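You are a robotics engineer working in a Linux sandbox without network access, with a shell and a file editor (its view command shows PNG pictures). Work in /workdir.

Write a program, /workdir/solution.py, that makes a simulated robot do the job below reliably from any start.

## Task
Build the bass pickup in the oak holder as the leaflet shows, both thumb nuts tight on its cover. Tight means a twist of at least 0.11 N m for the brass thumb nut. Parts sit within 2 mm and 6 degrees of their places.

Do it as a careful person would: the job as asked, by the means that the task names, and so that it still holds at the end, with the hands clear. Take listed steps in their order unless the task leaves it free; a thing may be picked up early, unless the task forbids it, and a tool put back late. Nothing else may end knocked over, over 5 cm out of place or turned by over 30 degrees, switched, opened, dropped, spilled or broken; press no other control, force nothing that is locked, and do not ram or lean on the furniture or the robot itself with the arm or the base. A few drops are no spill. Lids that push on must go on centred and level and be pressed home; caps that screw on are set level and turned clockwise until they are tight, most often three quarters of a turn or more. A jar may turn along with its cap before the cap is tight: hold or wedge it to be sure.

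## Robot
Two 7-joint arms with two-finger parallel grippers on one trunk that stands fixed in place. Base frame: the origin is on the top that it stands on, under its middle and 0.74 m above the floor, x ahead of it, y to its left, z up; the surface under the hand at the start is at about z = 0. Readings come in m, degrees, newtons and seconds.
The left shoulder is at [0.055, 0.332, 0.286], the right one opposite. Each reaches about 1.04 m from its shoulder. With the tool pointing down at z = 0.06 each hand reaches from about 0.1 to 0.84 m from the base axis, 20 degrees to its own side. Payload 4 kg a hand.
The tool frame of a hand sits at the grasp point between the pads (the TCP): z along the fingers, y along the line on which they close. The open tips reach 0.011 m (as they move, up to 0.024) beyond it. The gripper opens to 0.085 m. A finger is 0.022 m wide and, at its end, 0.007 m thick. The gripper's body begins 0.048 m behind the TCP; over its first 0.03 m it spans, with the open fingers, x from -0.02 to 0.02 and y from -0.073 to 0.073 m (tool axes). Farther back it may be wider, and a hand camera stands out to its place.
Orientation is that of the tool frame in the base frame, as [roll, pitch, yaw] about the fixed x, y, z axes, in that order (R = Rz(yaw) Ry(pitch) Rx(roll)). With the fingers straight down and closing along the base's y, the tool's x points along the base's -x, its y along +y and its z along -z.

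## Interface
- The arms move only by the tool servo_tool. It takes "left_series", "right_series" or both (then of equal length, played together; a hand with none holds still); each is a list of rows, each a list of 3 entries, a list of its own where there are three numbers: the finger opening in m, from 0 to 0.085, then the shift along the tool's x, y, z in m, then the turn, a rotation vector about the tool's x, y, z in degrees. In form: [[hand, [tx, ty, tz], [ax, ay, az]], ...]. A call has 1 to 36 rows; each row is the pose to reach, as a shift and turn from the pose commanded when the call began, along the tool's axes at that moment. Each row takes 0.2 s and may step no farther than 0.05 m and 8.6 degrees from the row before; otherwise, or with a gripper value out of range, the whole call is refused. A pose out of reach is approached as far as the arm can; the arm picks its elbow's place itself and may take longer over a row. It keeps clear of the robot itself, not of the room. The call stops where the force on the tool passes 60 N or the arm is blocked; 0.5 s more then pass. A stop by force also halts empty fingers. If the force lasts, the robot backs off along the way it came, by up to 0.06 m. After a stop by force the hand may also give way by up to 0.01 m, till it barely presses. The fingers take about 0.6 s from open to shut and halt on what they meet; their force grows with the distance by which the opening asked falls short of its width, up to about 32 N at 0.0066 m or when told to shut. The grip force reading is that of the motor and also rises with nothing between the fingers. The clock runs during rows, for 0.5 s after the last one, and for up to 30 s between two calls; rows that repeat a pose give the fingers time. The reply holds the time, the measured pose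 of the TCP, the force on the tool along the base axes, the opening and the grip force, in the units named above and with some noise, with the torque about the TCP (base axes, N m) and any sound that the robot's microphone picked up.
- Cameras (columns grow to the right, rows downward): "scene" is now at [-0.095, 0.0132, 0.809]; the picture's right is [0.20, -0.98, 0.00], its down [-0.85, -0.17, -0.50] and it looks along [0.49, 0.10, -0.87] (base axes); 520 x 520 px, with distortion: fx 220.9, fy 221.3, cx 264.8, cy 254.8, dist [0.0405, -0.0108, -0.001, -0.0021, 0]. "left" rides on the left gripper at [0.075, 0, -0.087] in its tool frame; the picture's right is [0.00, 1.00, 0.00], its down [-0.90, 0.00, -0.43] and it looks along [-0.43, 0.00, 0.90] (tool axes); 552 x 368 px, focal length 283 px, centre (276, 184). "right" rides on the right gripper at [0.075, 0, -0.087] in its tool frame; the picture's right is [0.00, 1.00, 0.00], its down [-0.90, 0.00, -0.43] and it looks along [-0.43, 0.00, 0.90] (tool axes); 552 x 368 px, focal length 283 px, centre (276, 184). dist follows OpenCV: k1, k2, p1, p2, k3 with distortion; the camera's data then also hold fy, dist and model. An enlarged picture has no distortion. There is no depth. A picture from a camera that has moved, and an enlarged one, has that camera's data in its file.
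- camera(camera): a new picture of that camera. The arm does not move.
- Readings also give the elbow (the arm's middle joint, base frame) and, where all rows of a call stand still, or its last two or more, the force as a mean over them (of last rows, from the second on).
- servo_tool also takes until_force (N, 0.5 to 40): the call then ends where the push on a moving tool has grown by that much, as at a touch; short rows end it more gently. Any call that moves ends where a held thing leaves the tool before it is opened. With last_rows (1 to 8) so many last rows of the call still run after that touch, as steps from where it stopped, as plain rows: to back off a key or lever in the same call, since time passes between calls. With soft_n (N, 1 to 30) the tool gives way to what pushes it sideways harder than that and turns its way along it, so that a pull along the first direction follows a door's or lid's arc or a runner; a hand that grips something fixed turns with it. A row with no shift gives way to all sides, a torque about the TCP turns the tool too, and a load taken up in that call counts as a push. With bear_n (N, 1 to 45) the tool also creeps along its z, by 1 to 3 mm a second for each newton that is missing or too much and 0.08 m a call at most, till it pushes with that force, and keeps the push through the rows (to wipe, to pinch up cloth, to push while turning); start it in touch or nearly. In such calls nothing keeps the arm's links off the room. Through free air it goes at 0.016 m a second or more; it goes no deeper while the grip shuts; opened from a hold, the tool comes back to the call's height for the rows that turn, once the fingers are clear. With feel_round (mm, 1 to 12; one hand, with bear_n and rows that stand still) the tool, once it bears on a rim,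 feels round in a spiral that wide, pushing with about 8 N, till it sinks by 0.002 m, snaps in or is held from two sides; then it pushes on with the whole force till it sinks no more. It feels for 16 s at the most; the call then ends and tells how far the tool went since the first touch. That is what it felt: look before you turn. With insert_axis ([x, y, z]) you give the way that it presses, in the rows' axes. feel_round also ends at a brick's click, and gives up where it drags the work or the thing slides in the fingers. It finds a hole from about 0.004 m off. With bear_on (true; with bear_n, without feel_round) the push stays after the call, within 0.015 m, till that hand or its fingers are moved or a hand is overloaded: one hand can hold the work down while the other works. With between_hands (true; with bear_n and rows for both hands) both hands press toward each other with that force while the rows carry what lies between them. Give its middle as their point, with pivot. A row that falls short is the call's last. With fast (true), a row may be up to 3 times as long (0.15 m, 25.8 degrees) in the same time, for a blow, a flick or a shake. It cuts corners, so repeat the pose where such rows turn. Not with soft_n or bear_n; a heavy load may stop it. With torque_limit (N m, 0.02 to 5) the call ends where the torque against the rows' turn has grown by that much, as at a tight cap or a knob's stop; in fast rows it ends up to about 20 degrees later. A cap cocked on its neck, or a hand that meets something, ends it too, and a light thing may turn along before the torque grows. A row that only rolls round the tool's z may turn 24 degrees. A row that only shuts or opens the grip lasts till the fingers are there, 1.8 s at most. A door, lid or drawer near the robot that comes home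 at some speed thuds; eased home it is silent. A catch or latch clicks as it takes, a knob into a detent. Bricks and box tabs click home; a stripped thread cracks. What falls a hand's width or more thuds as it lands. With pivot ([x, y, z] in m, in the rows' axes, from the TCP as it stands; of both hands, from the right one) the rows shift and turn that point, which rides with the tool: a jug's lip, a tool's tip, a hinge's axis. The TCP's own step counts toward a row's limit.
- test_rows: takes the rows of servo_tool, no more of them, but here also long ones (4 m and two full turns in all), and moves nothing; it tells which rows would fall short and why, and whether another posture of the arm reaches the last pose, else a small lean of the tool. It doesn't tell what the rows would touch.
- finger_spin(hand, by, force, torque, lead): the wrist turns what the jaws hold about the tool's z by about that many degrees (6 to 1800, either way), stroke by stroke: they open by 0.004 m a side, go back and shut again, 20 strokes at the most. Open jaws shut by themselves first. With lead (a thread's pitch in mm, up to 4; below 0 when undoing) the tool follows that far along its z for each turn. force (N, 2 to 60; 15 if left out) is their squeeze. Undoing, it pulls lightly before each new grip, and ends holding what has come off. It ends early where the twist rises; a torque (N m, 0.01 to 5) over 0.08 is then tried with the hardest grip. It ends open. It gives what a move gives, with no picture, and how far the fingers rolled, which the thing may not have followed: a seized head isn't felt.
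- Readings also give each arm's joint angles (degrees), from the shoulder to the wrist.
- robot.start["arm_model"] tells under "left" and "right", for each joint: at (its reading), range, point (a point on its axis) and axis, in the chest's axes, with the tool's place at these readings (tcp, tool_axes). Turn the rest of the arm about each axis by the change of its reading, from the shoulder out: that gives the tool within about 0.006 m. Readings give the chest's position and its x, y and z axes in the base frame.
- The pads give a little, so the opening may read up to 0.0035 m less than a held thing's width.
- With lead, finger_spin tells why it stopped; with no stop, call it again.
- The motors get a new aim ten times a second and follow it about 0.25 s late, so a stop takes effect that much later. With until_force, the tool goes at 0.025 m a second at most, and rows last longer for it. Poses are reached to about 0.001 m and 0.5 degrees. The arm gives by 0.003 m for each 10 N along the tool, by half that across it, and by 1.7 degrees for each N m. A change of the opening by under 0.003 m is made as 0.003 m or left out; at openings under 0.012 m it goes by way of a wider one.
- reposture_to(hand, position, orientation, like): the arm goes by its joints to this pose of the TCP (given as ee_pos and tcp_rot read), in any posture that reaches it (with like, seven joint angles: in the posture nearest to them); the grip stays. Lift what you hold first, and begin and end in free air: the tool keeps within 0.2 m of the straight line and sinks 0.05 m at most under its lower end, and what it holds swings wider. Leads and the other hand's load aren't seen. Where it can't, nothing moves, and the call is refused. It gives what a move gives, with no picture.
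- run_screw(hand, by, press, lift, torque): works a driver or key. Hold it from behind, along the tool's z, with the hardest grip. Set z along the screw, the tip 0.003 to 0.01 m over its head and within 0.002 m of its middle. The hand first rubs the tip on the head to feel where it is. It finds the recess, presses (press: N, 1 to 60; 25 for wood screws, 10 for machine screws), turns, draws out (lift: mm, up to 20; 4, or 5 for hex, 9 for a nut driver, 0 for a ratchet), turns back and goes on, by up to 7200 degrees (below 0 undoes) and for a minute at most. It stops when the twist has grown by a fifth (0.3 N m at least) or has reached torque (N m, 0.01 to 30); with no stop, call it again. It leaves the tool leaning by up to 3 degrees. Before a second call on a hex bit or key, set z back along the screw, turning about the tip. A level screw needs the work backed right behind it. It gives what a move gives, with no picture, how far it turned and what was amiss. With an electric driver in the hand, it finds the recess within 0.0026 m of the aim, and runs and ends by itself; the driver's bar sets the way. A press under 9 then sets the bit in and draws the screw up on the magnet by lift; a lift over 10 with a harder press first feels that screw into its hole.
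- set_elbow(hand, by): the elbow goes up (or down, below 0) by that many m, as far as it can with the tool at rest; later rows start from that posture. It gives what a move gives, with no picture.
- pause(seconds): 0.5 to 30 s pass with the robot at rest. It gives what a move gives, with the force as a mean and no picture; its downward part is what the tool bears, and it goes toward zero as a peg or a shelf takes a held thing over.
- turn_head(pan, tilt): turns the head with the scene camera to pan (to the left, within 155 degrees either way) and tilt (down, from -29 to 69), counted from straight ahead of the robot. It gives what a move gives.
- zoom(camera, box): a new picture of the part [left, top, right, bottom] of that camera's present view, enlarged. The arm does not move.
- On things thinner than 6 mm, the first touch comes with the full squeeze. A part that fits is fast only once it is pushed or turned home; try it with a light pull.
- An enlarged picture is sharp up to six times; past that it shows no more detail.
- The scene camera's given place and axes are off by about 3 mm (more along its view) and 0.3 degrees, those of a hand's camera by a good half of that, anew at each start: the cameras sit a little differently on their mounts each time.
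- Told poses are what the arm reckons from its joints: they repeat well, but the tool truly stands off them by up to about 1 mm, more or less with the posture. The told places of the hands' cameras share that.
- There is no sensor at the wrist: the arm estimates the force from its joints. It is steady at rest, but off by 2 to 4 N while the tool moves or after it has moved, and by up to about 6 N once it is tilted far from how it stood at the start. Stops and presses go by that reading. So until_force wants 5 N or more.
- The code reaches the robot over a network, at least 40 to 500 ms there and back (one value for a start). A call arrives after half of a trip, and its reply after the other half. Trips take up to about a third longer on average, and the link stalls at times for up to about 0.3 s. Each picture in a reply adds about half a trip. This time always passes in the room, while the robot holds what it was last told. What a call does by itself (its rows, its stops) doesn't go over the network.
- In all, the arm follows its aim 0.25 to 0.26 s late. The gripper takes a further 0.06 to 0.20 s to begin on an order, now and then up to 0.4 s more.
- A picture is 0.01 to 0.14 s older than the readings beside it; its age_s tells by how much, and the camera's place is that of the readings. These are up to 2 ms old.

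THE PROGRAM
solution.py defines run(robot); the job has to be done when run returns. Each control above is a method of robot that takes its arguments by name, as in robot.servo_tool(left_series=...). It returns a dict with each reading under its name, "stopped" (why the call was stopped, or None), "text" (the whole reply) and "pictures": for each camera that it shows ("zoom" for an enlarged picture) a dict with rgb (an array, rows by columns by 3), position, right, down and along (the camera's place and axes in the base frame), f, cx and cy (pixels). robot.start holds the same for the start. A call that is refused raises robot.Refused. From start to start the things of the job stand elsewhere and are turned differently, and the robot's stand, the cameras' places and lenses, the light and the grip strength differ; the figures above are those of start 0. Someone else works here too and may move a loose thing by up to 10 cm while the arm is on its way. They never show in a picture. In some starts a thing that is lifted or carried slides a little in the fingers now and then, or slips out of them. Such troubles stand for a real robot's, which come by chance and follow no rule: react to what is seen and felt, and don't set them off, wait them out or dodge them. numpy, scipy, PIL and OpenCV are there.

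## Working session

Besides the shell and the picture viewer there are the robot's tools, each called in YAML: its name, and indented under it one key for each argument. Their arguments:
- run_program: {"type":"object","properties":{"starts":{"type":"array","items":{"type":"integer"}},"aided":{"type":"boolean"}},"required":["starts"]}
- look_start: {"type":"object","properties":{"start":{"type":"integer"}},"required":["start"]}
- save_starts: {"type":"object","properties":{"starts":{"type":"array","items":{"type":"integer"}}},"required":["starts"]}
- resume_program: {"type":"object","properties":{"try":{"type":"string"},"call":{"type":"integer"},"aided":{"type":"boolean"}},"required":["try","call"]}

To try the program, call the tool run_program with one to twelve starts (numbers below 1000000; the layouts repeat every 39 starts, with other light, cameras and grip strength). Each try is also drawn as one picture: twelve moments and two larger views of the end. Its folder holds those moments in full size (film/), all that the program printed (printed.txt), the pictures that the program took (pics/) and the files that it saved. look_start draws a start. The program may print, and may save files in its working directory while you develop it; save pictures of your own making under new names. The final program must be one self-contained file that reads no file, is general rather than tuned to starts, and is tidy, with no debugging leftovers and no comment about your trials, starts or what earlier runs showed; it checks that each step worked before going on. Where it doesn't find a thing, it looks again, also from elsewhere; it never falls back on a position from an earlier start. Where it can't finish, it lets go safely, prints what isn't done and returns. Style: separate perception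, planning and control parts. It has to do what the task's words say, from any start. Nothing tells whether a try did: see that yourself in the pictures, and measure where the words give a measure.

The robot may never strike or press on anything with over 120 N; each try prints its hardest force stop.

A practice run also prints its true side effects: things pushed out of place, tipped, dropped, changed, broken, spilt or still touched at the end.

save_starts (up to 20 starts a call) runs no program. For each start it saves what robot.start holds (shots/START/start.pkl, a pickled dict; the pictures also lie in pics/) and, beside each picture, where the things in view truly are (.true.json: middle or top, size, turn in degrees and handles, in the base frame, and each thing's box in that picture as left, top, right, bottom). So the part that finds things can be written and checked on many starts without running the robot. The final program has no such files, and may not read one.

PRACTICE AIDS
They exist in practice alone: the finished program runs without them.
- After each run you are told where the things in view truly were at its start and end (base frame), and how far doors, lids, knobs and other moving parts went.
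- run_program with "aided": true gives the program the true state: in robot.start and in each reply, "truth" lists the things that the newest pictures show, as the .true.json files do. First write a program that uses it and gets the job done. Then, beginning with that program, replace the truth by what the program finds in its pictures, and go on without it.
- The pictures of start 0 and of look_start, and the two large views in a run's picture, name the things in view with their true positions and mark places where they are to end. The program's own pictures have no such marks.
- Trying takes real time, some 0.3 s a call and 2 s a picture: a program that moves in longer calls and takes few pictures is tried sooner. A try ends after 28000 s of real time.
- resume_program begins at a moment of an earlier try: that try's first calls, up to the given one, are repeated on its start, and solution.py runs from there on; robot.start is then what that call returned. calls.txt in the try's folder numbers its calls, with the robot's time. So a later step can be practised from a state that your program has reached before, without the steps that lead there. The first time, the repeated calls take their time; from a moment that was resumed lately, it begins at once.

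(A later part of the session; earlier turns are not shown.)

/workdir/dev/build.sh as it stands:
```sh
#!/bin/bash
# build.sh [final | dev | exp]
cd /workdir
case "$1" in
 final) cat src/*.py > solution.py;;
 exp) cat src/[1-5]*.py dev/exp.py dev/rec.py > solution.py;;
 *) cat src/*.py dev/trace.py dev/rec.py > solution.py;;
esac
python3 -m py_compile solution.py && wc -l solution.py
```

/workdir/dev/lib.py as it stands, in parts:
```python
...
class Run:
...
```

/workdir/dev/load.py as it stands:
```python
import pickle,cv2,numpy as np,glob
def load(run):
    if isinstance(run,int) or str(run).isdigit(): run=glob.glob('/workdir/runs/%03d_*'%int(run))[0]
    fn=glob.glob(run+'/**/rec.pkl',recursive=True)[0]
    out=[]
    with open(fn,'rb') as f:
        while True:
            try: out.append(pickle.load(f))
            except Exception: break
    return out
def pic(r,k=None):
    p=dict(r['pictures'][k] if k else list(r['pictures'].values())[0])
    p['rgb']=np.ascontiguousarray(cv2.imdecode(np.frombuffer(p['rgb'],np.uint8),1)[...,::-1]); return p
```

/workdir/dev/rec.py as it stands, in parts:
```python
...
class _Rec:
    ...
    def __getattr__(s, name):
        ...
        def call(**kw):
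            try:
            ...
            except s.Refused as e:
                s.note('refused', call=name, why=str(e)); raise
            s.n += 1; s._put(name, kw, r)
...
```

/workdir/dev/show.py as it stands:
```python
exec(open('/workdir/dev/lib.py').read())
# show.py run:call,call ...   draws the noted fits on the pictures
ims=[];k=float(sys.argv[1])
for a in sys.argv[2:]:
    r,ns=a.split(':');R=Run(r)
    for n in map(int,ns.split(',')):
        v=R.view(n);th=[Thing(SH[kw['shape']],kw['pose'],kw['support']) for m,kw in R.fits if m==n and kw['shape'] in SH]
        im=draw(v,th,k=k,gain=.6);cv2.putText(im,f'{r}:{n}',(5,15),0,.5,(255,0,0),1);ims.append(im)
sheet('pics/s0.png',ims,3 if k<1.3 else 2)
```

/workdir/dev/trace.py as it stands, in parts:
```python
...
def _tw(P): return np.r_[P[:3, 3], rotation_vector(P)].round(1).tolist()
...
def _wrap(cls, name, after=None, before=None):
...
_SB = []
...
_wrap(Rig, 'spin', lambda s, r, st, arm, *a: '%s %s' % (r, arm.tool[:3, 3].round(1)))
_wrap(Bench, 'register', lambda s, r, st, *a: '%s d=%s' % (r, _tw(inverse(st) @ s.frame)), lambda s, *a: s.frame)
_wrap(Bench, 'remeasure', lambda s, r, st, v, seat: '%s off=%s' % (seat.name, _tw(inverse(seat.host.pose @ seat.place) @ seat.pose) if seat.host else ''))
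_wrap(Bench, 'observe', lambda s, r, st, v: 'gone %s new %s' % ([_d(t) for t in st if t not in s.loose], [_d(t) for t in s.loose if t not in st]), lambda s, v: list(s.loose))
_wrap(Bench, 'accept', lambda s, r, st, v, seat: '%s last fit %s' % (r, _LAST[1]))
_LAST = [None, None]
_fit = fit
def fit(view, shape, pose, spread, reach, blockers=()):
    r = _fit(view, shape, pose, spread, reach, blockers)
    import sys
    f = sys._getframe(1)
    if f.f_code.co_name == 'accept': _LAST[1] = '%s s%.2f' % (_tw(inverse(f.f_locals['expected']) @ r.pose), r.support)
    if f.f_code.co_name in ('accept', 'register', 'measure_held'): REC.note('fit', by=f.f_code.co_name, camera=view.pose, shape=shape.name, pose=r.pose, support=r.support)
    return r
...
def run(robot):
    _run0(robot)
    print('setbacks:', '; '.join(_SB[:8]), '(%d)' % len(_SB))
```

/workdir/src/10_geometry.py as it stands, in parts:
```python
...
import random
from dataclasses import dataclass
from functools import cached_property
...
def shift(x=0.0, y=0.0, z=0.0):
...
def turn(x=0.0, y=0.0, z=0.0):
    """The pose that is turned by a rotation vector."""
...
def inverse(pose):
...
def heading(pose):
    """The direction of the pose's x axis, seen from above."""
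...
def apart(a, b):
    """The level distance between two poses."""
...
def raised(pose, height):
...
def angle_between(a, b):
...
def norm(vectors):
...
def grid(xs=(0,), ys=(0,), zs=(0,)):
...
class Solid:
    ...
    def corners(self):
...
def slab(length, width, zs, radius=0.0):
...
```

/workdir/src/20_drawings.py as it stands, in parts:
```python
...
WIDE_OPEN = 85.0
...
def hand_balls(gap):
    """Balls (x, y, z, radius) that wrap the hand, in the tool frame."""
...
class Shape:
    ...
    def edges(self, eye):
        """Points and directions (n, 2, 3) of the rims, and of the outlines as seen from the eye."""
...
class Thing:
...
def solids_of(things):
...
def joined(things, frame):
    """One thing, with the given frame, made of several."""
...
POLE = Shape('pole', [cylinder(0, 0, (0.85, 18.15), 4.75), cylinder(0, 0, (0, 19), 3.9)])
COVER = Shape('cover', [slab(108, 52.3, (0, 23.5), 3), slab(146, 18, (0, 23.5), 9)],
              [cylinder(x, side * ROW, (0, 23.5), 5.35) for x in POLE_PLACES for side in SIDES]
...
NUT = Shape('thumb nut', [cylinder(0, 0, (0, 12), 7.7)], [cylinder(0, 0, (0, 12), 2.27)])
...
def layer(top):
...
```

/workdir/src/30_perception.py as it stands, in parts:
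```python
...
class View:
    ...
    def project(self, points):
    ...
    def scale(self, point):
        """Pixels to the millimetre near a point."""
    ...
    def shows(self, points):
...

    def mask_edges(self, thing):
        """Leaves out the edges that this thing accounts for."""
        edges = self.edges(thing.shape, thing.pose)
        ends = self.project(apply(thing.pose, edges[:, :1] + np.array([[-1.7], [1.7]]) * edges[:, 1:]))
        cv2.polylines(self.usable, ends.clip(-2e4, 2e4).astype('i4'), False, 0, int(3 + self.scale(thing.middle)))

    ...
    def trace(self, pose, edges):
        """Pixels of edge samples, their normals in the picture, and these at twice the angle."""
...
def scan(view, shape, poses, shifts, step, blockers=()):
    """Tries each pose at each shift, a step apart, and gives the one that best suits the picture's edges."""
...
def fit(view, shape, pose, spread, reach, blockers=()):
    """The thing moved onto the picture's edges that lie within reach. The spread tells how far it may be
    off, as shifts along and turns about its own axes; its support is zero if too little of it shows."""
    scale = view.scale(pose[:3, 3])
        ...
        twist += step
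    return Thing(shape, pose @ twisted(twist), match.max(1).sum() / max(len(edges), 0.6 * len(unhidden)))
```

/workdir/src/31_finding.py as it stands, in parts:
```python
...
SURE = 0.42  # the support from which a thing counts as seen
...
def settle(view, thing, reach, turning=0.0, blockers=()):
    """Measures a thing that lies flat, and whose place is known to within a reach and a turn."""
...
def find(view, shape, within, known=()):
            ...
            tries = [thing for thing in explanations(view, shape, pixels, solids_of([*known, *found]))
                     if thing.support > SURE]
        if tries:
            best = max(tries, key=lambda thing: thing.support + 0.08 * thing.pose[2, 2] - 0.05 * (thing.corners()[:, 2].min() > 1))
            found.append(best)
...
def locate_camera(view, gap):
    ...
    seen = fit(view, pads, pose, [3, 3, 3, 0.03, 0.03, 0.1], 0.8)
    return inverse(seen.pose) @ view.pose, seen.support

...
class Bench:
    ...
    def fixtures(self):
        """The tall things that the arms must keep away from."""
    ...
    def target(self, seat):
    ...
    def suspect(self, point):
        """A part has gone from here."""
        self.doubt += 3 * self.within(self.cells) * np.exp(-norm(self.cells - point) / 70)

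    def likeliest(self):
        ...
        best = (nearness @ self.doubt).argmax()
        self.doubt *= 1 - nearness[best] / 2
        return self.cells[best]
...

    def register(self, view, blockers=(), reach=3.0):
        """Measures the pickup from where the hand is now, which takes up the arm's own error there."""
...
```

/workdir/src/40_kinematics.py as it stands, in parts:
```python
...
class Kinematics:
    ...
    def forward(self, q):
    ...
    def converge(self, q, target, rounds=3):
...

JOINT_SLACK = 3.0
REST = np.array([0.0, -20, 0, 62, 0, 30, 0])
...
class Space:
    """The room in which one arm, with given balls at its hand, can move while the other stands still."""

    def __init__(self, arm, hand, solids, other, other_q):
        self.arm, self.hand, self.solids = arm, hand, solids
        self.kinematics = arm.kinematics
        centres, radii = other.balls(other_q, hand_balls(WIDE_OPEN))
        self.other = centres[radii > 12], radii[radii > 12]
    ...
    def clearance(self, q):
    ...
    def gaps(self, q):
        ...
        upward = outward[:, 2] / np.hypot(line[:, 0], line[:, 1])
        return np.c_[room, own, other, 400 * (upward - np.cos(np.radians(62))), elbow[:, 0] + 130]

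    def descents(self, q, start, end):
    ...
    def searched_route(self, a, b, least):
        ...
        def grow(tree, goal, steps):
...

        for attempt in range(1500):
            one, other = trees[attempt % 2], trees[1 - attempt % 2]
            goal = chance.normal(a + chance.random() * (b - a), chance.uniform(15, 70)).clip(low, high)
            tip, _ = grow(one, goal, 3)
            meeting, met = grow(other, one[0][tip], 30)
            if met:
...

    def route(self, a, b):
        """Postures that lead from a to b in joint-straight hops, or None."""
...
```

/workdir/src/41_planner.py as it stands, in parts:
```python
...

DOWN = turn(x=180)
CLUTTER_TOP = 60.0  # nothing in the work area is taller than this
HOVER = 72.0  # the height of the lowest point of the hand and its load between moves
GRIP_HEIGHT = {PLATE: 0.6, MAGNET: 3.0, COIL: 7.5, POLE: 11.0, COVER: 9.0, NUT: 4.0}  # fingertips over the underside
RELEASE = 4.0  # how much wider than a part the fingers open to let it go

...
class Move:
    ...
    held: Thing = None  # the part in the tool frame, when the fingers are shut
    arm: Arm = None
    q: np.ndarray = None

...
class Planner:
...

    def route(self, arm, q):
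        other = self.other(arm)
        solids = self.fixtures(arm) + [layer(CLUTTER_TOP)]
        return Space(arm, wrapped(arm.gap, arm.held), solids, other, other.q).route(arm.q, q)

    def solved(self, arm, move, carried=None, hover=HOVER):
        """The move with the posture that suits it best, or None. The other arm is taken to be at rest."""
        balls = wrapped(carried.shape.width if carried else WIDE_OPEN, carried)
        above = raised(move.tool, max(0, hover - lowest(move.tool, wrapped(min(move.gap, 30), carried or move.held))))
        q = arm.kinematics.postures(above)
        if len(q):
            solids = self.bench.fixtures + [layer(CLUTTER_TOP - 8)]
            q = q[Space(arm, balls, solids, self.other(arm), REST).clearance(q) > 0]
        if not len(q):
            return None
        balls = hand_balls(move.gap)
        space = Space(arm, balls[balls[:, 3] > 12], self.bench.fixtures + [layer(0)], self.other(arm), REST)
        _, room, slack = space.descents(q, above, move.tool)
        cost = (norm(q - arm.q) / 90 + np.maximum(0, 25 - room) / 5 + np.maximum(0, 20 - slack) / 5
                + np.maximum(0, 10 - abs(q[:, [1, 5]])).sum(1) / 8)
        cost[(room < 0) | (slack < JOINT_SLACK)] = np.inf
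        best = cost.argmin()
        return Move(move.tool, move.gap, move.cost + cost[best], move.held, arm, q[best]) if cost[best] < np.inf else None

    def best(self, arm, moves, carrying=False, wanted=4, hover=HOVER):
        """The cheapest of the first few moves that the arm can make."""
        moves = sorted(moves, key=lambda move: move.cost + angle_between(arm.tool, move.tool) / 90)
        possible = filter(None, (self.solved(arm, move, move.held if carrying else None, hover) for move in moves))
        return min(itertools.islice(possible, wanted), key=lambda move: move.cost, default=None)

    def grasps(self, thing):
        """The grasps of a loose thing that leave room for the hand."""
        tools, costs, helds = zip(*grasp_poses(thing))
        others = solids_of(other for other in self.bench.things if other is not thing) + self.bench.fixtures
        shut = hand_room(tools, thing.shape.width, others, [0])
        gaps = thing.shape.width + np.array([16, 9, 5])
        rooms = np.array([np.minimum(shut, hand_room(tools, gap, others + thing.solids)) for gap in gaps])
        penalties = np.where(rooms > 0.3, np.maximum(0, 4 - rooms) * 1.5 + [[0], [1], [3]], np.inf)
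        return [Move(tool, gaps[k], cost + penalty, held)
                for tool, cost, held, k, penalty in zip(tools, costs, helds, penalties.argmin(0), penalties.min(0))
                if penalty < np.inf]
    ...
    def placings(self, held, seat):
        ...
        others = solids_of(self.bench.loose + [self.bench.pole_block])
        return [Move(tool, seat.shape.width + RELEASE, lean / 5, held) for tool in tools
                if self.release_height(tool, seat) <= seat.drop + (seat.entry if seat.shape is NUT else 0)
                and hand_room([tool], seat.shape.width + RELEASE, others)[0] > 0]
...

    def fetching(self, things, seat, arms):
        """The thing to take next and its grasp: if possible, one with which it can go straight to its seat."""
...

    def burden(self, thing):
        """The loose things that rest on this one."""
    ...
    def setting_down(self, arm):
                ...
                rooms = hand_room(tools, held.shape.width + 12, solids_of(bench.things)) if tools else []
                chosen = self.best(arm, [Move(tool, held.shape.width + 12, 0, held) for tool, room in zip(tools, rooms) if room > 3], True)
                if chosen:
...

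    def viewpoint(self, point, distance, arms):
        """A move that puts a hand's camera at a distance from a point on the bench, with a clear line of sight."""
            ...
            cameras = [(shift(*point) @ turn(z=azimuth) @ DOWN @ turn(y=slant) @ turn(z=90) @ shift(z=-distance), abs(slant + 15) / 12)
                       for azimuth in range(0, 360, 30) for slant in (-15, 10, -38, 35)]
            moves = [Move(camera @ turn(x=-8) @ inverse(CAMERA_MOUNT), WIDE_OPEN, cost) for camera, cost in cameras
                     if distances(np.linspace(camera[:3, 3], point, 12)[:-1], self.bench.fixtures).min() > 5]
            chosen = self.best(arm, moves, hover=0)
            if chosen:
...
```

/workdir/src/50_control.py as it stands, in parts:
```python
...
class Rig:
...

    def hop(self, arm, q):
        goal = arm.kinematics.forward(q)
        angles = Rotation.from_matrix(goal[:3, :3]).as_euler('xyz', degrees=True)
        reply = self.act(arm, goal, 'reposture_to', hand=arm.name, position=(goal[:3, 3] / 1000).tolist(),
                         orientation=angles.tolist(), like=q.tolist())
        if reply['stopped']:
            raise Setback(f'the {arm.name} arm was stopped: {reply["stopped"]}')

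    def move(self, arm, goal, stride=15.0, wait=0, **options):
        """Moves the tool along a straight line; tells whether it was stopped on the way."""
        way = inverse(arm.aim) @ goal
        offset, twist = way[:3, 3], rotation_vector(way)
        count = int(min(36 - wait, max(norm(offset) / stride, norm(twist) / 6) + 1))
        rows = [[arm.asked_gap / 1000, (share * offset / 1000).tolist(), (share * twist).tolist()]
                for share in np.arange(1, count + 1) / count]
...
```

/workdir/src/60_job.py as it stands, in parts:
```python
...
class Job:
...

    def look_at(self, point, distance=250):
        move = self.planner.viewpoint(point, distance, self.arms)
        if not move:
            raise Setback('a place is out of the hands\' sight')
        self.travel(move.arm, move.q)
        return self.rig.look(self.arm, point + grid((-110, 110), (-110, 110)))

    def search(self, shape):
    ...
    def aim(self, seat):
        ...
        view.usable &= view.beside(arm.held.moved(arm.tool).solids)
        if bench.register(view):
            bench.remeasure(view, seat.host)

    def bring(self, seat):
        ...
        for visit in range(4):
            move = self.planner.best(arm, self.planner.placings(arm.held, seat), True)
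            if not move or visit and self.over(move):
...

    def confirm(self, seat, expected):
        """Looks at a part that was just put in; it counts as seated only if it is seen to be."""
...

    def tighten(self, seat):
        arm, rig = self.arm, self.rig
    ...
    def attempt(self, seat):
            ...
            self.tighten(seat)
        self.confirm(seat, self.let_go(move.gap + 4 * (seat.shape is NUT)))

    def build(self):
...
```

```bash
cd /workdir; sed -n 9,22p runs/014_start4/log.txt | cut -c1-200 >/dev/null; python3 - <<'E'
exec(open('/workdir/dev/lib.py').read())
R=Run('014_4')
for n in range(26,46):
    name,kw,r=R.calls[n]
    print(n,name,r.get('time'),[ (h,np.round(np.array(r[h+'_ee_pos'])*1000).tolist(),round(r[h+'_finger_gap']*1000,1)) for h in('right',) if h+'_ee_pos' in r],r.get('stopped'),[(t['centre'],t['yaw'],t['tilt']) for t in r.get('truth',[]) if 'plate' in t['name']], [l for l in r['text'].split('\n') if 'sound' in l or 'heard' in l])
print(R.calls[43][2]['text'])
S={}
for r in ('014_0','014_3'):
  for n,(name,kw,rep) in Run(r).calls.items():
    for t in rep.get('truth',[]): S[t['name']]=t['size']
print(S)
E
python3 dev/show.py 1 014_3:293,300,231 014_4:52,86,90
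```

```text
26 zoom None [] None [([0.181, 0.228, 0.019], -37.0, 0)] []
27 servo_tool 50.6 [('right', [211.0, 205.0, 98.0], 69.1)] None [([0.181, 0.228, 0.019], -37.0, 0)] []
28 servo_tool 55.3 [('right', [211.0, 204.0, 24.0], 69.1)] None [([0.181, 0.228, 0.019], -37.0, 0)] []
29 servo_tool 56.9 [('right', [211.0, 205.0, 24.0], 52.5)] None [([0.181, 0.228, 0.019], -37.0, 0)] []
30 servo_tool 59.3 [('right', [212.0, 205.0, 98.0], 52.5)] None [([0.181, 0.229, 0.093], -37.0, 0)] []
31 reposture_to 61.4 [('right', [282.0, 229.0, 116.0], 52.5)] None [([0.262, 0.262, 0.107], -59.0, 12)] []
32 reposture_to 63.3 [('right', [332.0, 277.0, 110.0], 52.5)] None [([0.323, 0.314, 0.099], -77.0, 14)] []
33 reposture_to 65.2 [('right', [359.0, 351.0, 116.0], 52.5)] None [([0.358, 0.389, 0.107], -88.0, 9)] []
34 reposture_to 67.1 [('right', [333.0, 438.0, 98.0], 52.5)] None [([0.333, 0.478, 0.094], -90.0, 0)] []
35 zoom None [] None [([0.333, 0.477, 0.093], -90.0, 0)] []
36 reposture_to 72.0 [('right', [410.0, 132.0, 637.0], 52.5)] None [([0.421, 0.169, 0.645], -104.0, 25)] []
37 reposture_to 74.8 [('right', [601.0, -340.0, 758.0], 52.5)] None [([0.635, -0.325, 0.772], -152.0, 43)] []
38 reposture_to 77.3 [('right', [310.0, -752.0, 866.0], 52.5)] None [([0.341, -0.767, 0.886], 159.0, 58)] []
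39 reposture_to 79.9 [('right', [-192.0, -722.0, 941.0], 52.5)] None [([-0.188, -0.752, 0.966], 105.0, 68)] []
40 reposture_to 82.5 [('right', [-414.0, -270.0, 985.0], 52.5)] None [([-0.435, -0.29, 1.011], 51.0, 75)] []
41 reposture_to 86.0 [('right', [-143.0, 155.0, 998.0], 52.5)] None [([-0.17, 0.162, 1.026], -5.0, 80)] []
42 reposture_to 89.3 [('right', [369.0, 168.0, 996.0], 52.5)] None [([0.358, 0.195, 1.022], -59.0, 85)] []
43 reposture_to 91.1 [('right', [401.0, 228.0, 918.0], 25.6)] stopped (right hand): the held thing left the tool; the commanded pose is now the measured one [([0.429, 0.235, 0.926], 36.0, 79)] []
44 servo_tool 93.0 [('right', [414.0, 234.0, 907.0], 84.8)] None [([0.122, 0.384, 0.033], -50.0, 13)] ['heard: thud']
45 reposture_to 95.8 [('right', [160.0, 214.0, 1002.0], 84.8)] None [([0.122, 0.384, 0.033], -50.0, 13)] []
time: 91.1
left_ee_pos: [0.4179, 0.328, 1.0115]
left_tcp_rot: [0.1, -71.7, 179.8]
left_force: [-3.4, -1.2, 8.8]
left_ft_torque: [-0.29, 1.41, 0.18]
left_finger_gap: 0.0851
left_gripper_force: 0.1
left_joint angles: [1.3, -20.3, 0.3, 62.3, 1.6, 29.7, -1.0]
left_elbow: [-0.0862, 0.3391, 0.681]
right_ee_pos: [0.401, 0.2277, 0.9181]
right_tcp_rot: [90.9, -43.6, 142.8]
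right_force: [-3.1, -3.4, 3.5]
right_ft_torque: [-0.62, 0.7, 0.02]
right_finger_gap: 0.0256
right_gripper_force: 42.6
right_joint angles: [-137.9, -24.5, 112.1, 21.6, 66.1, 56.1, 29.9]
right_elbow: [0.176, -0.2059, 0.6711]
chest position: [-0.0001, 0.0001, 0.2858]
chest axes: [[1.0, 0.0, 0.0006], [0.0, 1.0, 0.0002], [-0.0006, -0.0002, 1.0]]
head pan, tilt: [40.2, 52.2]
stopped (right hand): the held thing left the tool; the commanded pose is now the measured one
{'pickup base plate': [0.148, 0.052, 0.038], 'bar magnet': [0.087, 0.015, 0.007], 'wound coil': [0.102, 0.023, 0.014], 'steel pole': [0.01, 0.01, 0.019], 'pickup cover': [0.144, 0.052, 0.024], 'brass thumb nut': [0.015, 0.015, 0.012], 'pole block': [0.152, 0.068, 0.011], 'pickup leaflet': [0.42, 0.193, 0.265], 'burnt valve': [0.039, 0.039, 0.107], 'output valve': [0.039, 0.039, 0.107], 'scrap tray': [0.135, 0.15, 0.03]}
```

View /workdir/pics/s0.png

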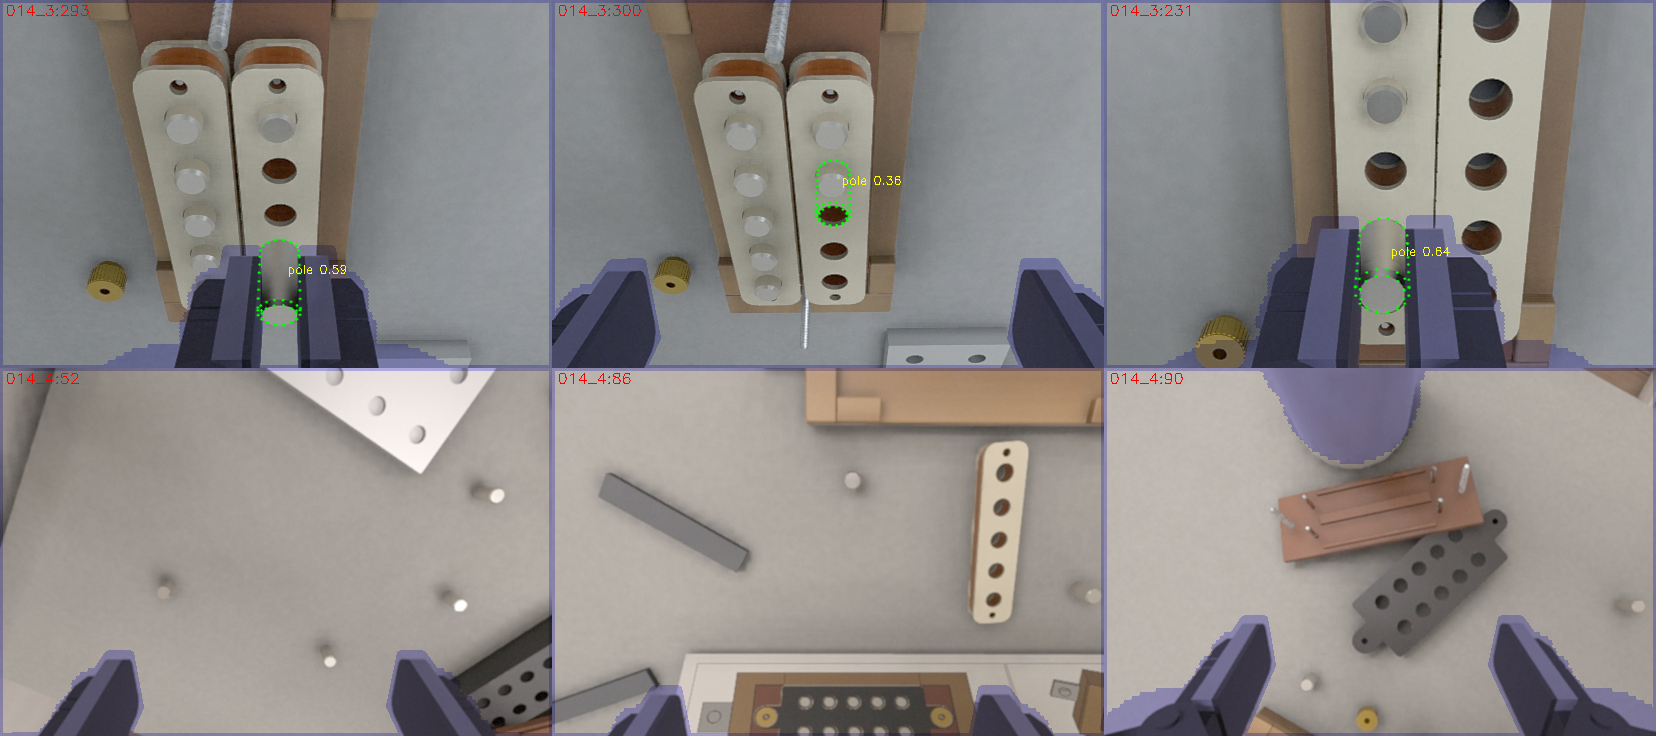

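```bash
cd /workdir; sed -n 60,80p runs/014_start4/log.txt | cut -c1-230; python3 - <<'E'
exec(open('/workdir/dev/lib.py').read())
R=Run('014_4')
for n in range(90,108):
    name,kw,r=R.calls[n]
    print(n,name,r.get('time'),[ (h,np.round(np.array(r[h+'_ee_pos'])*1000).tolist(),r[h+'_joint angles']) for h in('left',) if h+'_ee_pos' in r],r.get('stopped'),np.round(kw.get('like',0)))
print([(n,kw) for n,name,kw,r,t in R.L if name=='note:refused'])
print(R.calls[0][2]['arm_model']['left']['range'])
E
sed -i "s/s.note('refused', call=name, why=str(e))/s.note('refused', call=name, why=str(e), kw=kw)/" dev/rec.py; grep -v "observe\|remeasure" runs/014_start1/log.txt | cut -c1-200 | sed -n 1,22p
```

```text
  90  28.2 fetching [cover@[149.7, 447.8, 11.7] h162 up1.00 s0.70, Move(left [159.4, 444.8, 26.6] tilt30 yaw162 gap68 c9.6)]
  92  28.9 observe gone [] new []
  92  29.0 fetching [cover@[149.1, 447.7, 11.5] h162 up1.00 s0.63, Move(left [158.8, 444.7, 26.4] tilt30 yaw162 gap68 c9.3)]
  94  29.0 lower 0.4 err [-0.2 -0.4]
  96  29.1 setting_down Move(left [21.2, 661.3, 26.7] tilt30 yaw-150 gap64 c2.7)
  98  29.2 !! SETBACK base plate reposture_to was refused: it found no way there; nothing moved
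  98  29.3 setting_down Move(left [343.0, 216.6, 26.7] tilt30 yaw-180 gap64 c1.0)
 102  29.3 lower 2.1 err [ 0.  -0.2]
 105  29.3 attempt == base plate open
 105  31.7 fetching [None, None]
 105  31.7 fetching [None, None]
 107  31.8 look_at [[122.6, 384.1, 18.5]] -> view
 107  32.4 observe gone [] new []
 107  32.4 !! SETBACK base plate the base plate cannot be got at
 107  34.9 fetching [None, None]
 107  34.9 fetching [None, None]
 108  35.0 look_at [[116.8, 383.0, 18.4]] -> view
 108  35.5 observe gone [] new []
 108  35.5 !! SETBACK base plate the base plate cannot be got at
 108  38.0 fetching [None, None]
 108  38.0 fetching [None, None]
90 zoom None [] None 0
91 reposture_to 197.1 [('left', [160.0, 445.0, 98.0], [-63.4, 50.7, -73.5, 138.8, 49.7, 74.7, 145.0])] None [-63.  51. -74. 139.  50.  75. 145.]
92 zoom None [] None 0
93 servo_tool 199.8 [('left', [159.0, 444.0, 98.0], [-63.3, 50.6, -73.5, 139.0, 49.6, 74.5, 144.8])] None 0
94 servo_tool 204.5 [('left', [159.0, 444.0, 27.0], [-56.0, 61.6, -60.9, 141.3, 64.7, 68.3, 133.6])] None 0
95 servo_tool 206.1 [('left', [159.0, 444.0, 27.0], [-56.0, 61.6, -60.9, 141.4, 64.7, 68.3, 133.6])] None 0
96 servo_tool 208.6 [('left', [159.0, 445.0, 99.0], [-63.4, 49.9, -73.1, 139.0, 49.4, 74.0, 145.4])] None 0
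97 reposture_to 210.9 [('left', [266.0, 473.0, 166.0], [-38.8, 33.5, -69.3, 138.6, 58.5, 79.7, 143.1])] None [-39.  34. -70. 139.  58.  80. 143.]
98 reposture_to 213.9 [('left', [482.0, 519.0, 160.0], [-26.8, 25.6, -28.2, 128.2, 91.2, 41.8, 125.6])] None [-28.  26. -29. 128.  91.  42. 126.]
99 reposture_to 217.4 [('left', [445.0, 404.0, 142.0], [-25.1, 32.9, -44.2, 112.5, 50.9, 61.7, 137.5])] None [-26.  33. -45. 113.  52.  62. 137.]
100 reposture_to 219.2 [('left', [399.0, 311.0, 132.0], [-22.9, 39.7, -51.0, 106.2, 35.7, 70.5, 137.6])] None [-23.  40. -51. 106.  36.  71. 137.]
101 reposture_to 220.8 [('left', [343.0, 216.0, 98.0], [-18.1, 52.3, -54.0, 102.8, 25.5, 72.3, 133.0])] None [-18.  52. -54. 103.  25.  72. 133.]
102 servo_tool 225.6 [('left', [343.0, 216.0, 27.0], [-15.5, 59.6, -49.0, 104.4, 31.3, 64.2, 131.3])] stopped in row 19 (left hand): the force on the tool changed by as much as was asked; the commanded pose now lies on the row's line, as far along as the tool got 0
103 servo_tool 227.1 [('left', [343.0, 216.0, 27.0], [-15.5, 59.6, -49.0, 104.4, 31.3, 64.2, 131.4])] None 0
104 servo_tool 229.6 [('left', [344.0, 217.0, 98.0], [-18.2, 52.4, -54.1, 103.0, 25.7, 72.1, 132.9])] None 0
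105 servo_tool 231.1 [('left', [343.0, 217.0, 97.0], [-18.2, 52.4, -54.1, 102.9, 25.7, 72.2, 132.9])] None 0
106 reposture_to 236.9 [('left', [183.0, 420.0, 153.0], [-72.5, 25.1, -50.9, 128.5, 16.4, 64.1, 158.8])] None [-72.  25. -50. 129.  16.  64. 159.]
107 zoom None [] None 0
[(98, {'call': 'reposture_to', 'why': 'it found no way there; nothing moved'})]
[[-175.0, 175.0], [-126.0, 126.0], [-175.0, 175.0], [2.0, 145.0], [-175.0, 175.0], [-117.0, 117.0], [-175.0, 175.0]]
  24  10.3 look_at [[330.2, 78.5, 0.0], 250] -> view
  24  10.3 register True d=[-1.1, -4.2, 1.1, 0.2, -0.2, -0.3]
  24  10.3 survey [334.4, 77.3, 1.1, 0.3, -0.1, 89.8] leaflet 0.91 block 0.54 {'base plate': 1, 'cover': 1, 'coil': 2, 'magnet': 2, 'thumb nut': 1, 'pole': 9}
  24  11.5 fetching [base plate@[118.7, -78.2, 18.6] h90 up1.00 s0.61, Move(right [118.7, -78.2, 21.0] tilt0 yaw-90 gap69 c5.8)]
  26  13.5 fetching [base plate@[118.0, -78.2, 18.7] h90 up1.00 s0.54, Move(right [118.0, -78.2, 21.1] tilt0 yaw-90 gap69 c4.1)]
  28  13.5 lower -0.3 err [ 0.1 -0.1]
  33  13.6 held [-0.7, 0.1, 0.9, 0.3, 0.4, 0.1] s0.51
  33  13.6 register False d=[0.0, 0.0, -0.0, 0.0, 0.0, -0.0]
  33  13.6 bring [base plate] -> Move(right [334.4, 77.8, 37.1] tilt1 yaw90 gap57 c0.1)
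  35  13.6 lower -0.2 err [-0.2 -0.2]
  36  13.6 lower 0.6 err [-0.3  0.3]
  40  13.7 register True d=[0.0, 0.2, 0.2, -0.1, 0.1, 0.0]
  40  13.7 accept False last fit [0.5, -0.6, 1.2, -0.2, 0.5, 0.0] s0.59
  40  13.7 !! SETBACK base plate the base plate does not sit right
  40  14.6 fetching [base plate@[334.7, 77.9, 37.0] h90 up1.00 s0.59, Move(right [334.7, 77.9, 39.4] tilt0 yaw90 gap69 c3.9)]
  42  15.7 fetching [None, None]
  42  15.7 !! SETBACK base plate the base plate cannot be got at
  42  15.8 fetching [None, None]
  42  16.0 fetching [coil@[445.2, 84.9, 7.0] h32 up1.00 s0.55, Move(right [445.2, 84.9, 31.4] tilt0 yaw32 gap39 c0.5)]
  44  16.8 fetching [coil@[444.5, 84.7, 7.1] h32 up1.00 s0.51, Move(right [444.5, 84.7, 31.5] tilt0 yaw32 gap39 c0.0)]
  46  16.8 lower -0.2 err [0.2 0.2]
  48  16.9 setting_down Move(right [414.8, -182.5, 31.4] tilt-0 yaw-0 gap35 c0.6)
```

```bash
cd /workdir; python3 - <<'E'
def sub(fn,*pairs):
    s=open(fn).read()
    for a,b in zip(pairs[::2],pairs[1::2]):
        assert a in s,(fn,a)
        s=s.replace(a,b)
    open(fn,'w').write(s)
def between(fn,a,b,new):
    s=open(fn).read();i=s.index(a);j=s.index(b,i) if b else len(s)
    open(fn,'w').write(s[:i]+new+s[j:])
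import inspect
open('/workdir/dev/ed.py','w').write('''def sub(fn,*pairs):
    import glob;fn=glob.glob('/workdir/src/%s*'%fn)[0] if '/' not in fn else fn
    s=open(fn).read()
    for a,b in zip(pairs[::2],pairs[1::2]):
        assert a in s,(fn,a)
        s=s.replace(a,b)
    open(fn,'w').write(s)
def between(fn,a,b,new):
    import glob;fn=glob.glob('/workdir/src/%s*'%fn)[0] if '/' not in fn else fn
    s=open(fn).read();i=s.index(a);j=s.index(b,i) if b else len(s)
    open(fn,'w').write(s[:i]+new+s[j:])
''')
E
python3 - <<'E'
exec(open('/workdir/dev/ed.py').read())
sub('40','''    """The room in which one arm, with given balls at its hand, can move while the other stands still."""

    def __init__(self, arm, hand, solids, other, other_q):
        self.arm, self.hand, self.solids = arm, hand, solids
''','''    """The room in which one arm, with given balls at its hand, can move while the other stands still.
    A laden hand has to stay low and point down, so that a part that slips does not fall far."""

    def __init__(self, arm, hand, solids, other, other_q, laden=False):
        self.arm, self.hand, self.solids, self.laden = arm, hand, solids, laden
''','''        return np.c_[room, own, other, 400 * (upward - np.cos(np.radians(62))), elbow[:, 0] + 130]
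''','''        gaps = np.c_[room, own, other, 400 * (upward - np.cos(np.radians(62))), elbow[:, 0] + 130]
        if self.laden:
            tool = self.kinematics.forward(q)
            gaps = np.c_[gaps, 200 - tool[:, 2, 3], -200 * (tool[:, 2, 2] + 0.5)]
        return gaps
''','''        for attempt in range(1500):
            one, other = trees[attempt % 2], trees[1 - attempt % 2]
            goal = chance.normal(a + chance.random() * (b - a), chance.uniform(15, 70)).clip(low, high)
            tip, _ = grow(one, goal, 3)
''','''        for attempt in range(150 if self.laden else 1500):
            one, other = trees[attempt % 2], trees[1 - attempt % 2]
            goal = chance.normal(a + chance.random() * (b - a), chance.uniform(15, 70) / (1 + self.laden))
            if self.laden:
                tool = self.kinematics.forward(goal)
                goal = self.kinematics.converge(goal[None], shift(*tool[:2, 3], 150) @ turn(z=heading(tool)) @ DOWN)[0][0]
            tip, _ = grow(one, goal.clip(low, high), 3)
''','JOINT_SLACK = 3.0','DOWN = turn(x=180)\nJOINT_SLACK = 3.0')
sub('41','DOWN = turn(x=180)\n','')
between('41','    def route(self','    def grasps(','''    def route(self, arm, q):
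        other = self.other(arm)
        solids = self.fixtures(arm) + [layer(CLUTTER_TOP)]
        return Space(arm, wrapped(arm.gap, arm.held), solids, other, other.q, bool(arm.held)).route(arm.q, q)

    def postures(self, arm, move):
        """The postures from which an arm can make a move, and their costs. The other arm is taken to be at rest."""
        above = raised(move.tool, max(0, move.hover - lowest(move.tool, wrapped(min(move.gap, 30), move.held))))
        present, reached = arm.kinematics.converge(arm.q[None], above)
        q = np.vstack([arm.kinematics.postures(above), present[reached & (abs(present - arm.q).max() < 20)]])
        if len(q):
            balls = wrapped(move.held.shape.width, move.held) if move.laden else wrapped(WIDE_OPEN)
            q = q[Space(arm, balls, self.bench.fixtures + [layer(CLUTTER_TOP - 8)], self.other(arm), REST).clearance(q) > 0]
        if not len(q):
            return q, np.zeros(0)
        balls = hand_balls(move.gap)
        space = Space(arm, balls[balls[:, 3] > 12], self.bench.fixtures + [layer(0)], self.other(arm), REST)
        _, room, slack = space.descents(q, above, move.tool)
        costs = (move.cost + np.maximum(0, 25 - room) / 5 + np.maximum(0, 20 - slack) / 5
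                 + np.maximum(0, 10 - abs(q[:, [1, 5]])).sum(1) / 8)
        able = (room > 0) & (slack > JOINT_SLACK)
        return q[able], costs[able]

    def options(self, arm, moves, onward=None):
        """The moves that the arm can make, each in its best posture, the more promising ones first.
        With onward, a function that gives the postures and costs of the move to follow, these count too."""
        for move in sorted(moves, key=lambda move: move.cost + angle_between(arm.tool, move.tool) / 90):
            later, later_costs = onward(move) if onward else (arm.q[None], np.zeros(1))
            q, costs = self.postures(arm, move) if len(later) else ([], None)
            if len(q):
                carry = norm((q[:, None] - later) * CARRY_WEIGHTS)
                if onward or move.laden:
                    costs = costs + np.where(carry < 150, carry / 45 + later_costs, np.inf).min(1)
                costs = costs + norm(q - arm.q) / 90
                if costs.min() < np.inf:
                    yield replace(move, cost=costs.min(), arm=arm, q=q[costs.argmin()])

    def best(self, arm, moves, onward=None):
        """The cheapest of the first few moves that the arm can make."""
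        options = sorted(itertools.islice(self.options(arm, moves, onward), 4), key=lambda move: move.cost)
        return next((move for move in options if not move.laden or self.route(arm, move.q)), None)

''')
sub('41','''    arm: Arm = None
''','''    laden: bool = False  # whether the hand comes with the part or for it
    hover: float = HOVER
    arm: Arm = None
''','RELEASE = 4.0','CARRY_WEIGHTS = np.array([1, 1, 1, 1, 0.7, 0.7, 0.3])  # how much each joint counts in the length of a carry\nRELEASE = 4.0',
'lean / 5, held) for tool','lean / 4, held, True) for tool',
'''                chosen = self.best(arm, [Move(tool, held.shape.width + 12, 0, held) for tool, room in zip(tools, rooms) if room > 3], True)''',
'''                chosen = self.best(arm, [Move(tool, held.shape.width + 12, 0, held, True) for tool, room in zip(tools, rooms) if room > 3])''',
'''WIDE_OPEN, cost) for camera''','''WIDE_OPEN, cost, hover=0) for camera''','self.best(arm, moves, hover=0)','self.best(arm, moves)',
'def viewpoint(self, point, distance, arms):','def viewpoint(self, point, distance, arms, azimuths=range(0, 360, 30), slants=(-15, 10, -38, 35)):',
'for azimuth in range(0, 360, 30) for slant in (-15, 10, -38, 35)]','for azimuth in azimuths for slant in slants]',
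"+ (seat.entry if seat.shape is NUT else 0)","")
between('41','    def fetching(','    def burden(','''    def onward(self, arm, seat):
        """A function that gives, for a grasp, the postures in which the arm easily seats the part, and their costs."""
        known = {}

        def postures(grasp):
            key = (grasp.held.pose.round() + 0.0).tobytes()
            if key not in known:
                found = [self.postures(arm, move) for move in self.placings(grasp.held, seat)]
                q, costs = (np.concatenate(part) for part in zip((np.zeros((0, 7)), []), *found))
                known[key] = q[costs < 7.5], costs[costs < 7.5]
            return known[key]
        return postures

    def fetching(self, things, seat, arms):
        """The thing to take next and its grasp: if possible, one with which it can go straight to its seat."""
        grasps = [(thing, self.grasps(thing)) for thing in things if not self.burden(thing)]
        grasps.sort(key=lambda pair: min((move.cost for move in pair[1]), default=0) // 2 * 1000 + apart(pair[0].pose, self.bench.frame))
        for direct in (True, False) if seat else (False,):
            choices = []
            for change, arm in enumerate(arms):
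                onward = self.onward(arm, seat) if direct else None
                for thing, moves in grasps:
                    move = self.best(arm, moves, onward)
                    if move and move.cost < 6:
                        return thing, move
                    choices += [(move.cost + 3 * change, thing, move)] if move else []
            if choices:
                return min(choices, key=lambda choice: choice[0])[1:]
        return None, None

''')
sub('10','import dataclass','import dataclass, replace')
between('50','    def hop(','    def move(','''    def hop(self, arm, q):
        """Goes to a posture by the joints; if that is refused, the servo takes the tool along the same path."""
        goal = arm.kinematics.forward(q)
        angles = Rotation.from_matrix(goal[:3, :3]).as_euler('xyz', degrees=True)
        try:
            stopped = self.act(arm, goal, 'reposture_to', hand=arm.name, position=(goal[:3, 3] / 1000).tolist(),
                               orientation=angles.tolist(), like=q.tolist())['stopped']
        except Setback:
            path = np.linspace(arm.q, q, int(abs(q - arm.q).max() / 15) + 2)[1:]
            stopped = any(self.move(arm, pose) for pose in arm.kinematics.forward(path))
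        if stopped:
            raise Setback(f'the {arm.name} arm was stopped on its way')

''')
sub('30','''    def mask_edges(self, thing):''','''    def mask_edges(self, thing, blockers=()):''','edges = self.edges(thing.shape, thing.pose)\n        ends','edges = self.edges(thing.shape, thing.pose, blockers)\n        ends',
'def fit(view, shape, pose, spread, reach, blockers=()):','def fit(view, shape, pose, spread, reach, blockers=(), least=0.6):',
'''its support is zero if too little of it shows."""''','''its support suffers if under the least share of it shows."""''','0.6 * len(unhidden)','least * len(unhidden)')
between('31','    def register(',None,'''    def register(self, view, reach=3.0):
        """Measures the pickup from where the hand is now, which takes up the arm's own error there."""
        pickup = joined(self.built, shift(*self.frame[:2, 3]) @ turn(z=heading(self.frame)))
        rough = settle(view, pickup, reach, reach / 4)
        seen = fit(view, pickup.shape, rough.pose, [2, 2, 0.3, 0.05, 0.05, 0.5], 1.0, least=0.15)
        if seen.support > 0.3:
            self.frame = seen.pose @ inverse(pickup.pose) @ self.frame
        return seen.support > 0.3

    def remeasure(self, view, seat):
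        """Measures where a seated part lies within its play."""
        others = solids_of(Thing(other.shape, self.frame @ other.pose)
                           for other in self.seats if other.pose is not None and other is not seat)
        seen = fit(view, seat.shape, self.target(seat), [0.3, 0.3, 0, 0, 0, 0.2], 1.0, others, least=0.3)
        if seen.support > 0.25:
            seat.pose = inverse(self.frame) @ seen.pose

    def inspect(self, view, seat):
        """The part at a seat, measured with freedom to sit high or askew, and whether it shows where it should."""
        expected, blockers = Thing(seat.shape, self.target(seat)), solids_of(self.built)
        for thing in self.built if seat.shape.round else ():
            view.mask_edges(thing, expected.solids)
        spread = [0.3, 0.3, 3, 0.5, 0.5, 0] if seat.shape.round else [1.5, 1.5, 1, 1, 2, 1.5]
        pose = scan(view, seat.shape, [expected.pose], grid(zs=np.arange(-4, seat.entry + 2, 0.5)), 1.0, blockers)
        seen = fit(view, seat.shape, pose, spread, 1.0 if seat.shape.round else 2.0, blockers, least=0.4)
        error = norm(view.project(seen.corners()) - view.project(expected.corners())).max() / view.scale(expected.middle)
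        return seen, seen.support > 0.3 and error < 1.6

    def accept(self, view, seat):
        seat.pose = seat.host.pose @ seat.place
        self.remeasure(view, seat)


''')
sub('31','''    def register(self, view, reach=3.0):
        """Measures the pickup from where the hand is now, which takes up the arm's own error there."""
        pickup = joined(self.built, shift(*self.frame[:2, 3]) @ turn(z=heading(self.frame)))
        rough = settle(view, pickup, reach, reach / 4)
''','''    def register(self, view, reach=3.0):
        """Measures the pickup from where the hand is now, which takes up the arm's own error there."""
        pickup = joined(self.built, self.frame)
        rough = settle(view, Thing(pickup.shape, shift(*self.frame[:2, 3]) @ turn(z=heading(self.frame))), reach, reach / 4)
''','seen.pose @ inverse(pickup.pose) @ self.frame','seen.pose',
'np.exp(-norm(self.cells - point) / 70)','np.exp(-norm((self.cells - point)[:, :2]) / 70)','1 - nearness[best] / 2','1 - 0.7 * nearness[best]',
'if thing.support > SURE]\n\n    @static','if thing.support > 0.33]\n\n    @static')
sub('20',"slab(146, 18, (0, 23.5), 9)","slab(144, 16, (0, 23.5), 8)")
sub('60',"self.planner.placings(arm.held, seat), True)","self.planner.placings(arm.held, seat))",
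'''    def look_at(self, point, distance=250):
        move = self.planner.viewpoint(point, distance, self.arms)
        if not move:
            raise Setback('a place is out of the hands\\' sight')
        self.travel(move.arm, move.q)
        return self.rig.look(self.arm, point + grid((-110, 110), (-110, 110)))
''','''    def look_from(self, point, distance, points, **directions):
        move = self.planner.viewpoint(point, distance, self.arms, **directions)
        if not move:
            raise Setback('a place is out of sight of the hands')
        self.travel(move.arm, move.q)
        return self.rig.look(self.arm, points)

    def look_at(self, point, distance=250):
        return self.look_from(point, distance, point + grid((-110, 110), (-110, 110)))
''',
"        if bench.register(view):\n","        if bench.register(view) and seat.host.host:\n",
"        self.confirm(seat, self.let_go(move.gap + 4 * (seat.shape is NUT)))","        self.let_go(move.gap + 4 * (seat.shape is NUT))\n        self.confirm(seat)")
between('60','    def confirm(','    def tighten(','''    def confirm(self, seat):
        """A part counts as seated only once it is seen to be. A long one needs a view from the side for that."""
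        bench = self.bench
        part = Thing(seat.shape, bench.target(seat))
        for swerve in (None, 20) if seat.shape.round else (0, 25):
            if swerve is None:
                view = self.rig.look(self.arm, part.corners(25))
            else:
                azimuths = heading(bench.frame) + swerve + np.array([90, -90])
                view = self.look_from(part.middle, 190, part.corners(15), azimuths=azimuths, slants=(-38, 35, -28))
            bench.register(view)
            seen, seated = bench.inspect(view, seat)
            if seated:
                return bench.accept(view, seat)
        if seen.support > SURE:
            bench.loose.append(seen)
        bench.suspect(part.middle)
        raise Setback(f'the {seat.name} does not sit right')

''')
sub('dev/trace.py',"_wrap(Bench, 'accept', lambda s, r, st, v, seat: '%s last fit %s' % (r, _LAST[1]))","_wrap(Bench, 'inspect', lambda s, r, st, v, seat: '%s %s' % (r[1], _LAST[1]))",
"def fit(view, shape, pose, spread, reach, blockers=()):\n    r = _fit(view, shape, pose, spread, reach, blockers)","def fit(view, shape, *a, **k):\n    r = _fit(view, shape, *a, **k)",
"== 'accept': _LAST[1] = '%s s%.2f' % (_tw(inverse(f.f_locals['expected']) @ r.pose), r.support)","== 'inspect': _LAST[1] = '%s s%.2f' % (_tw(inverse(f.f_locals['expected'].pose) @ r.pose), r.support)\n    if f.f_code.co_name == 'register': _LAST[0] = r.support",
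"('accept', 'register'","('inspect', 'register'","'%s d=%s' % (r, _tw(inverse(st) @ s.frame))","'s%.2f d=%s' % (_LAST[0], _tw(inverse(st) @ s.frame))",
"'; '.join(_SB[:8])","'; '.join(_SB[:5])")
E
dev/build.sh dev
```

```text
1747 solution.py
```

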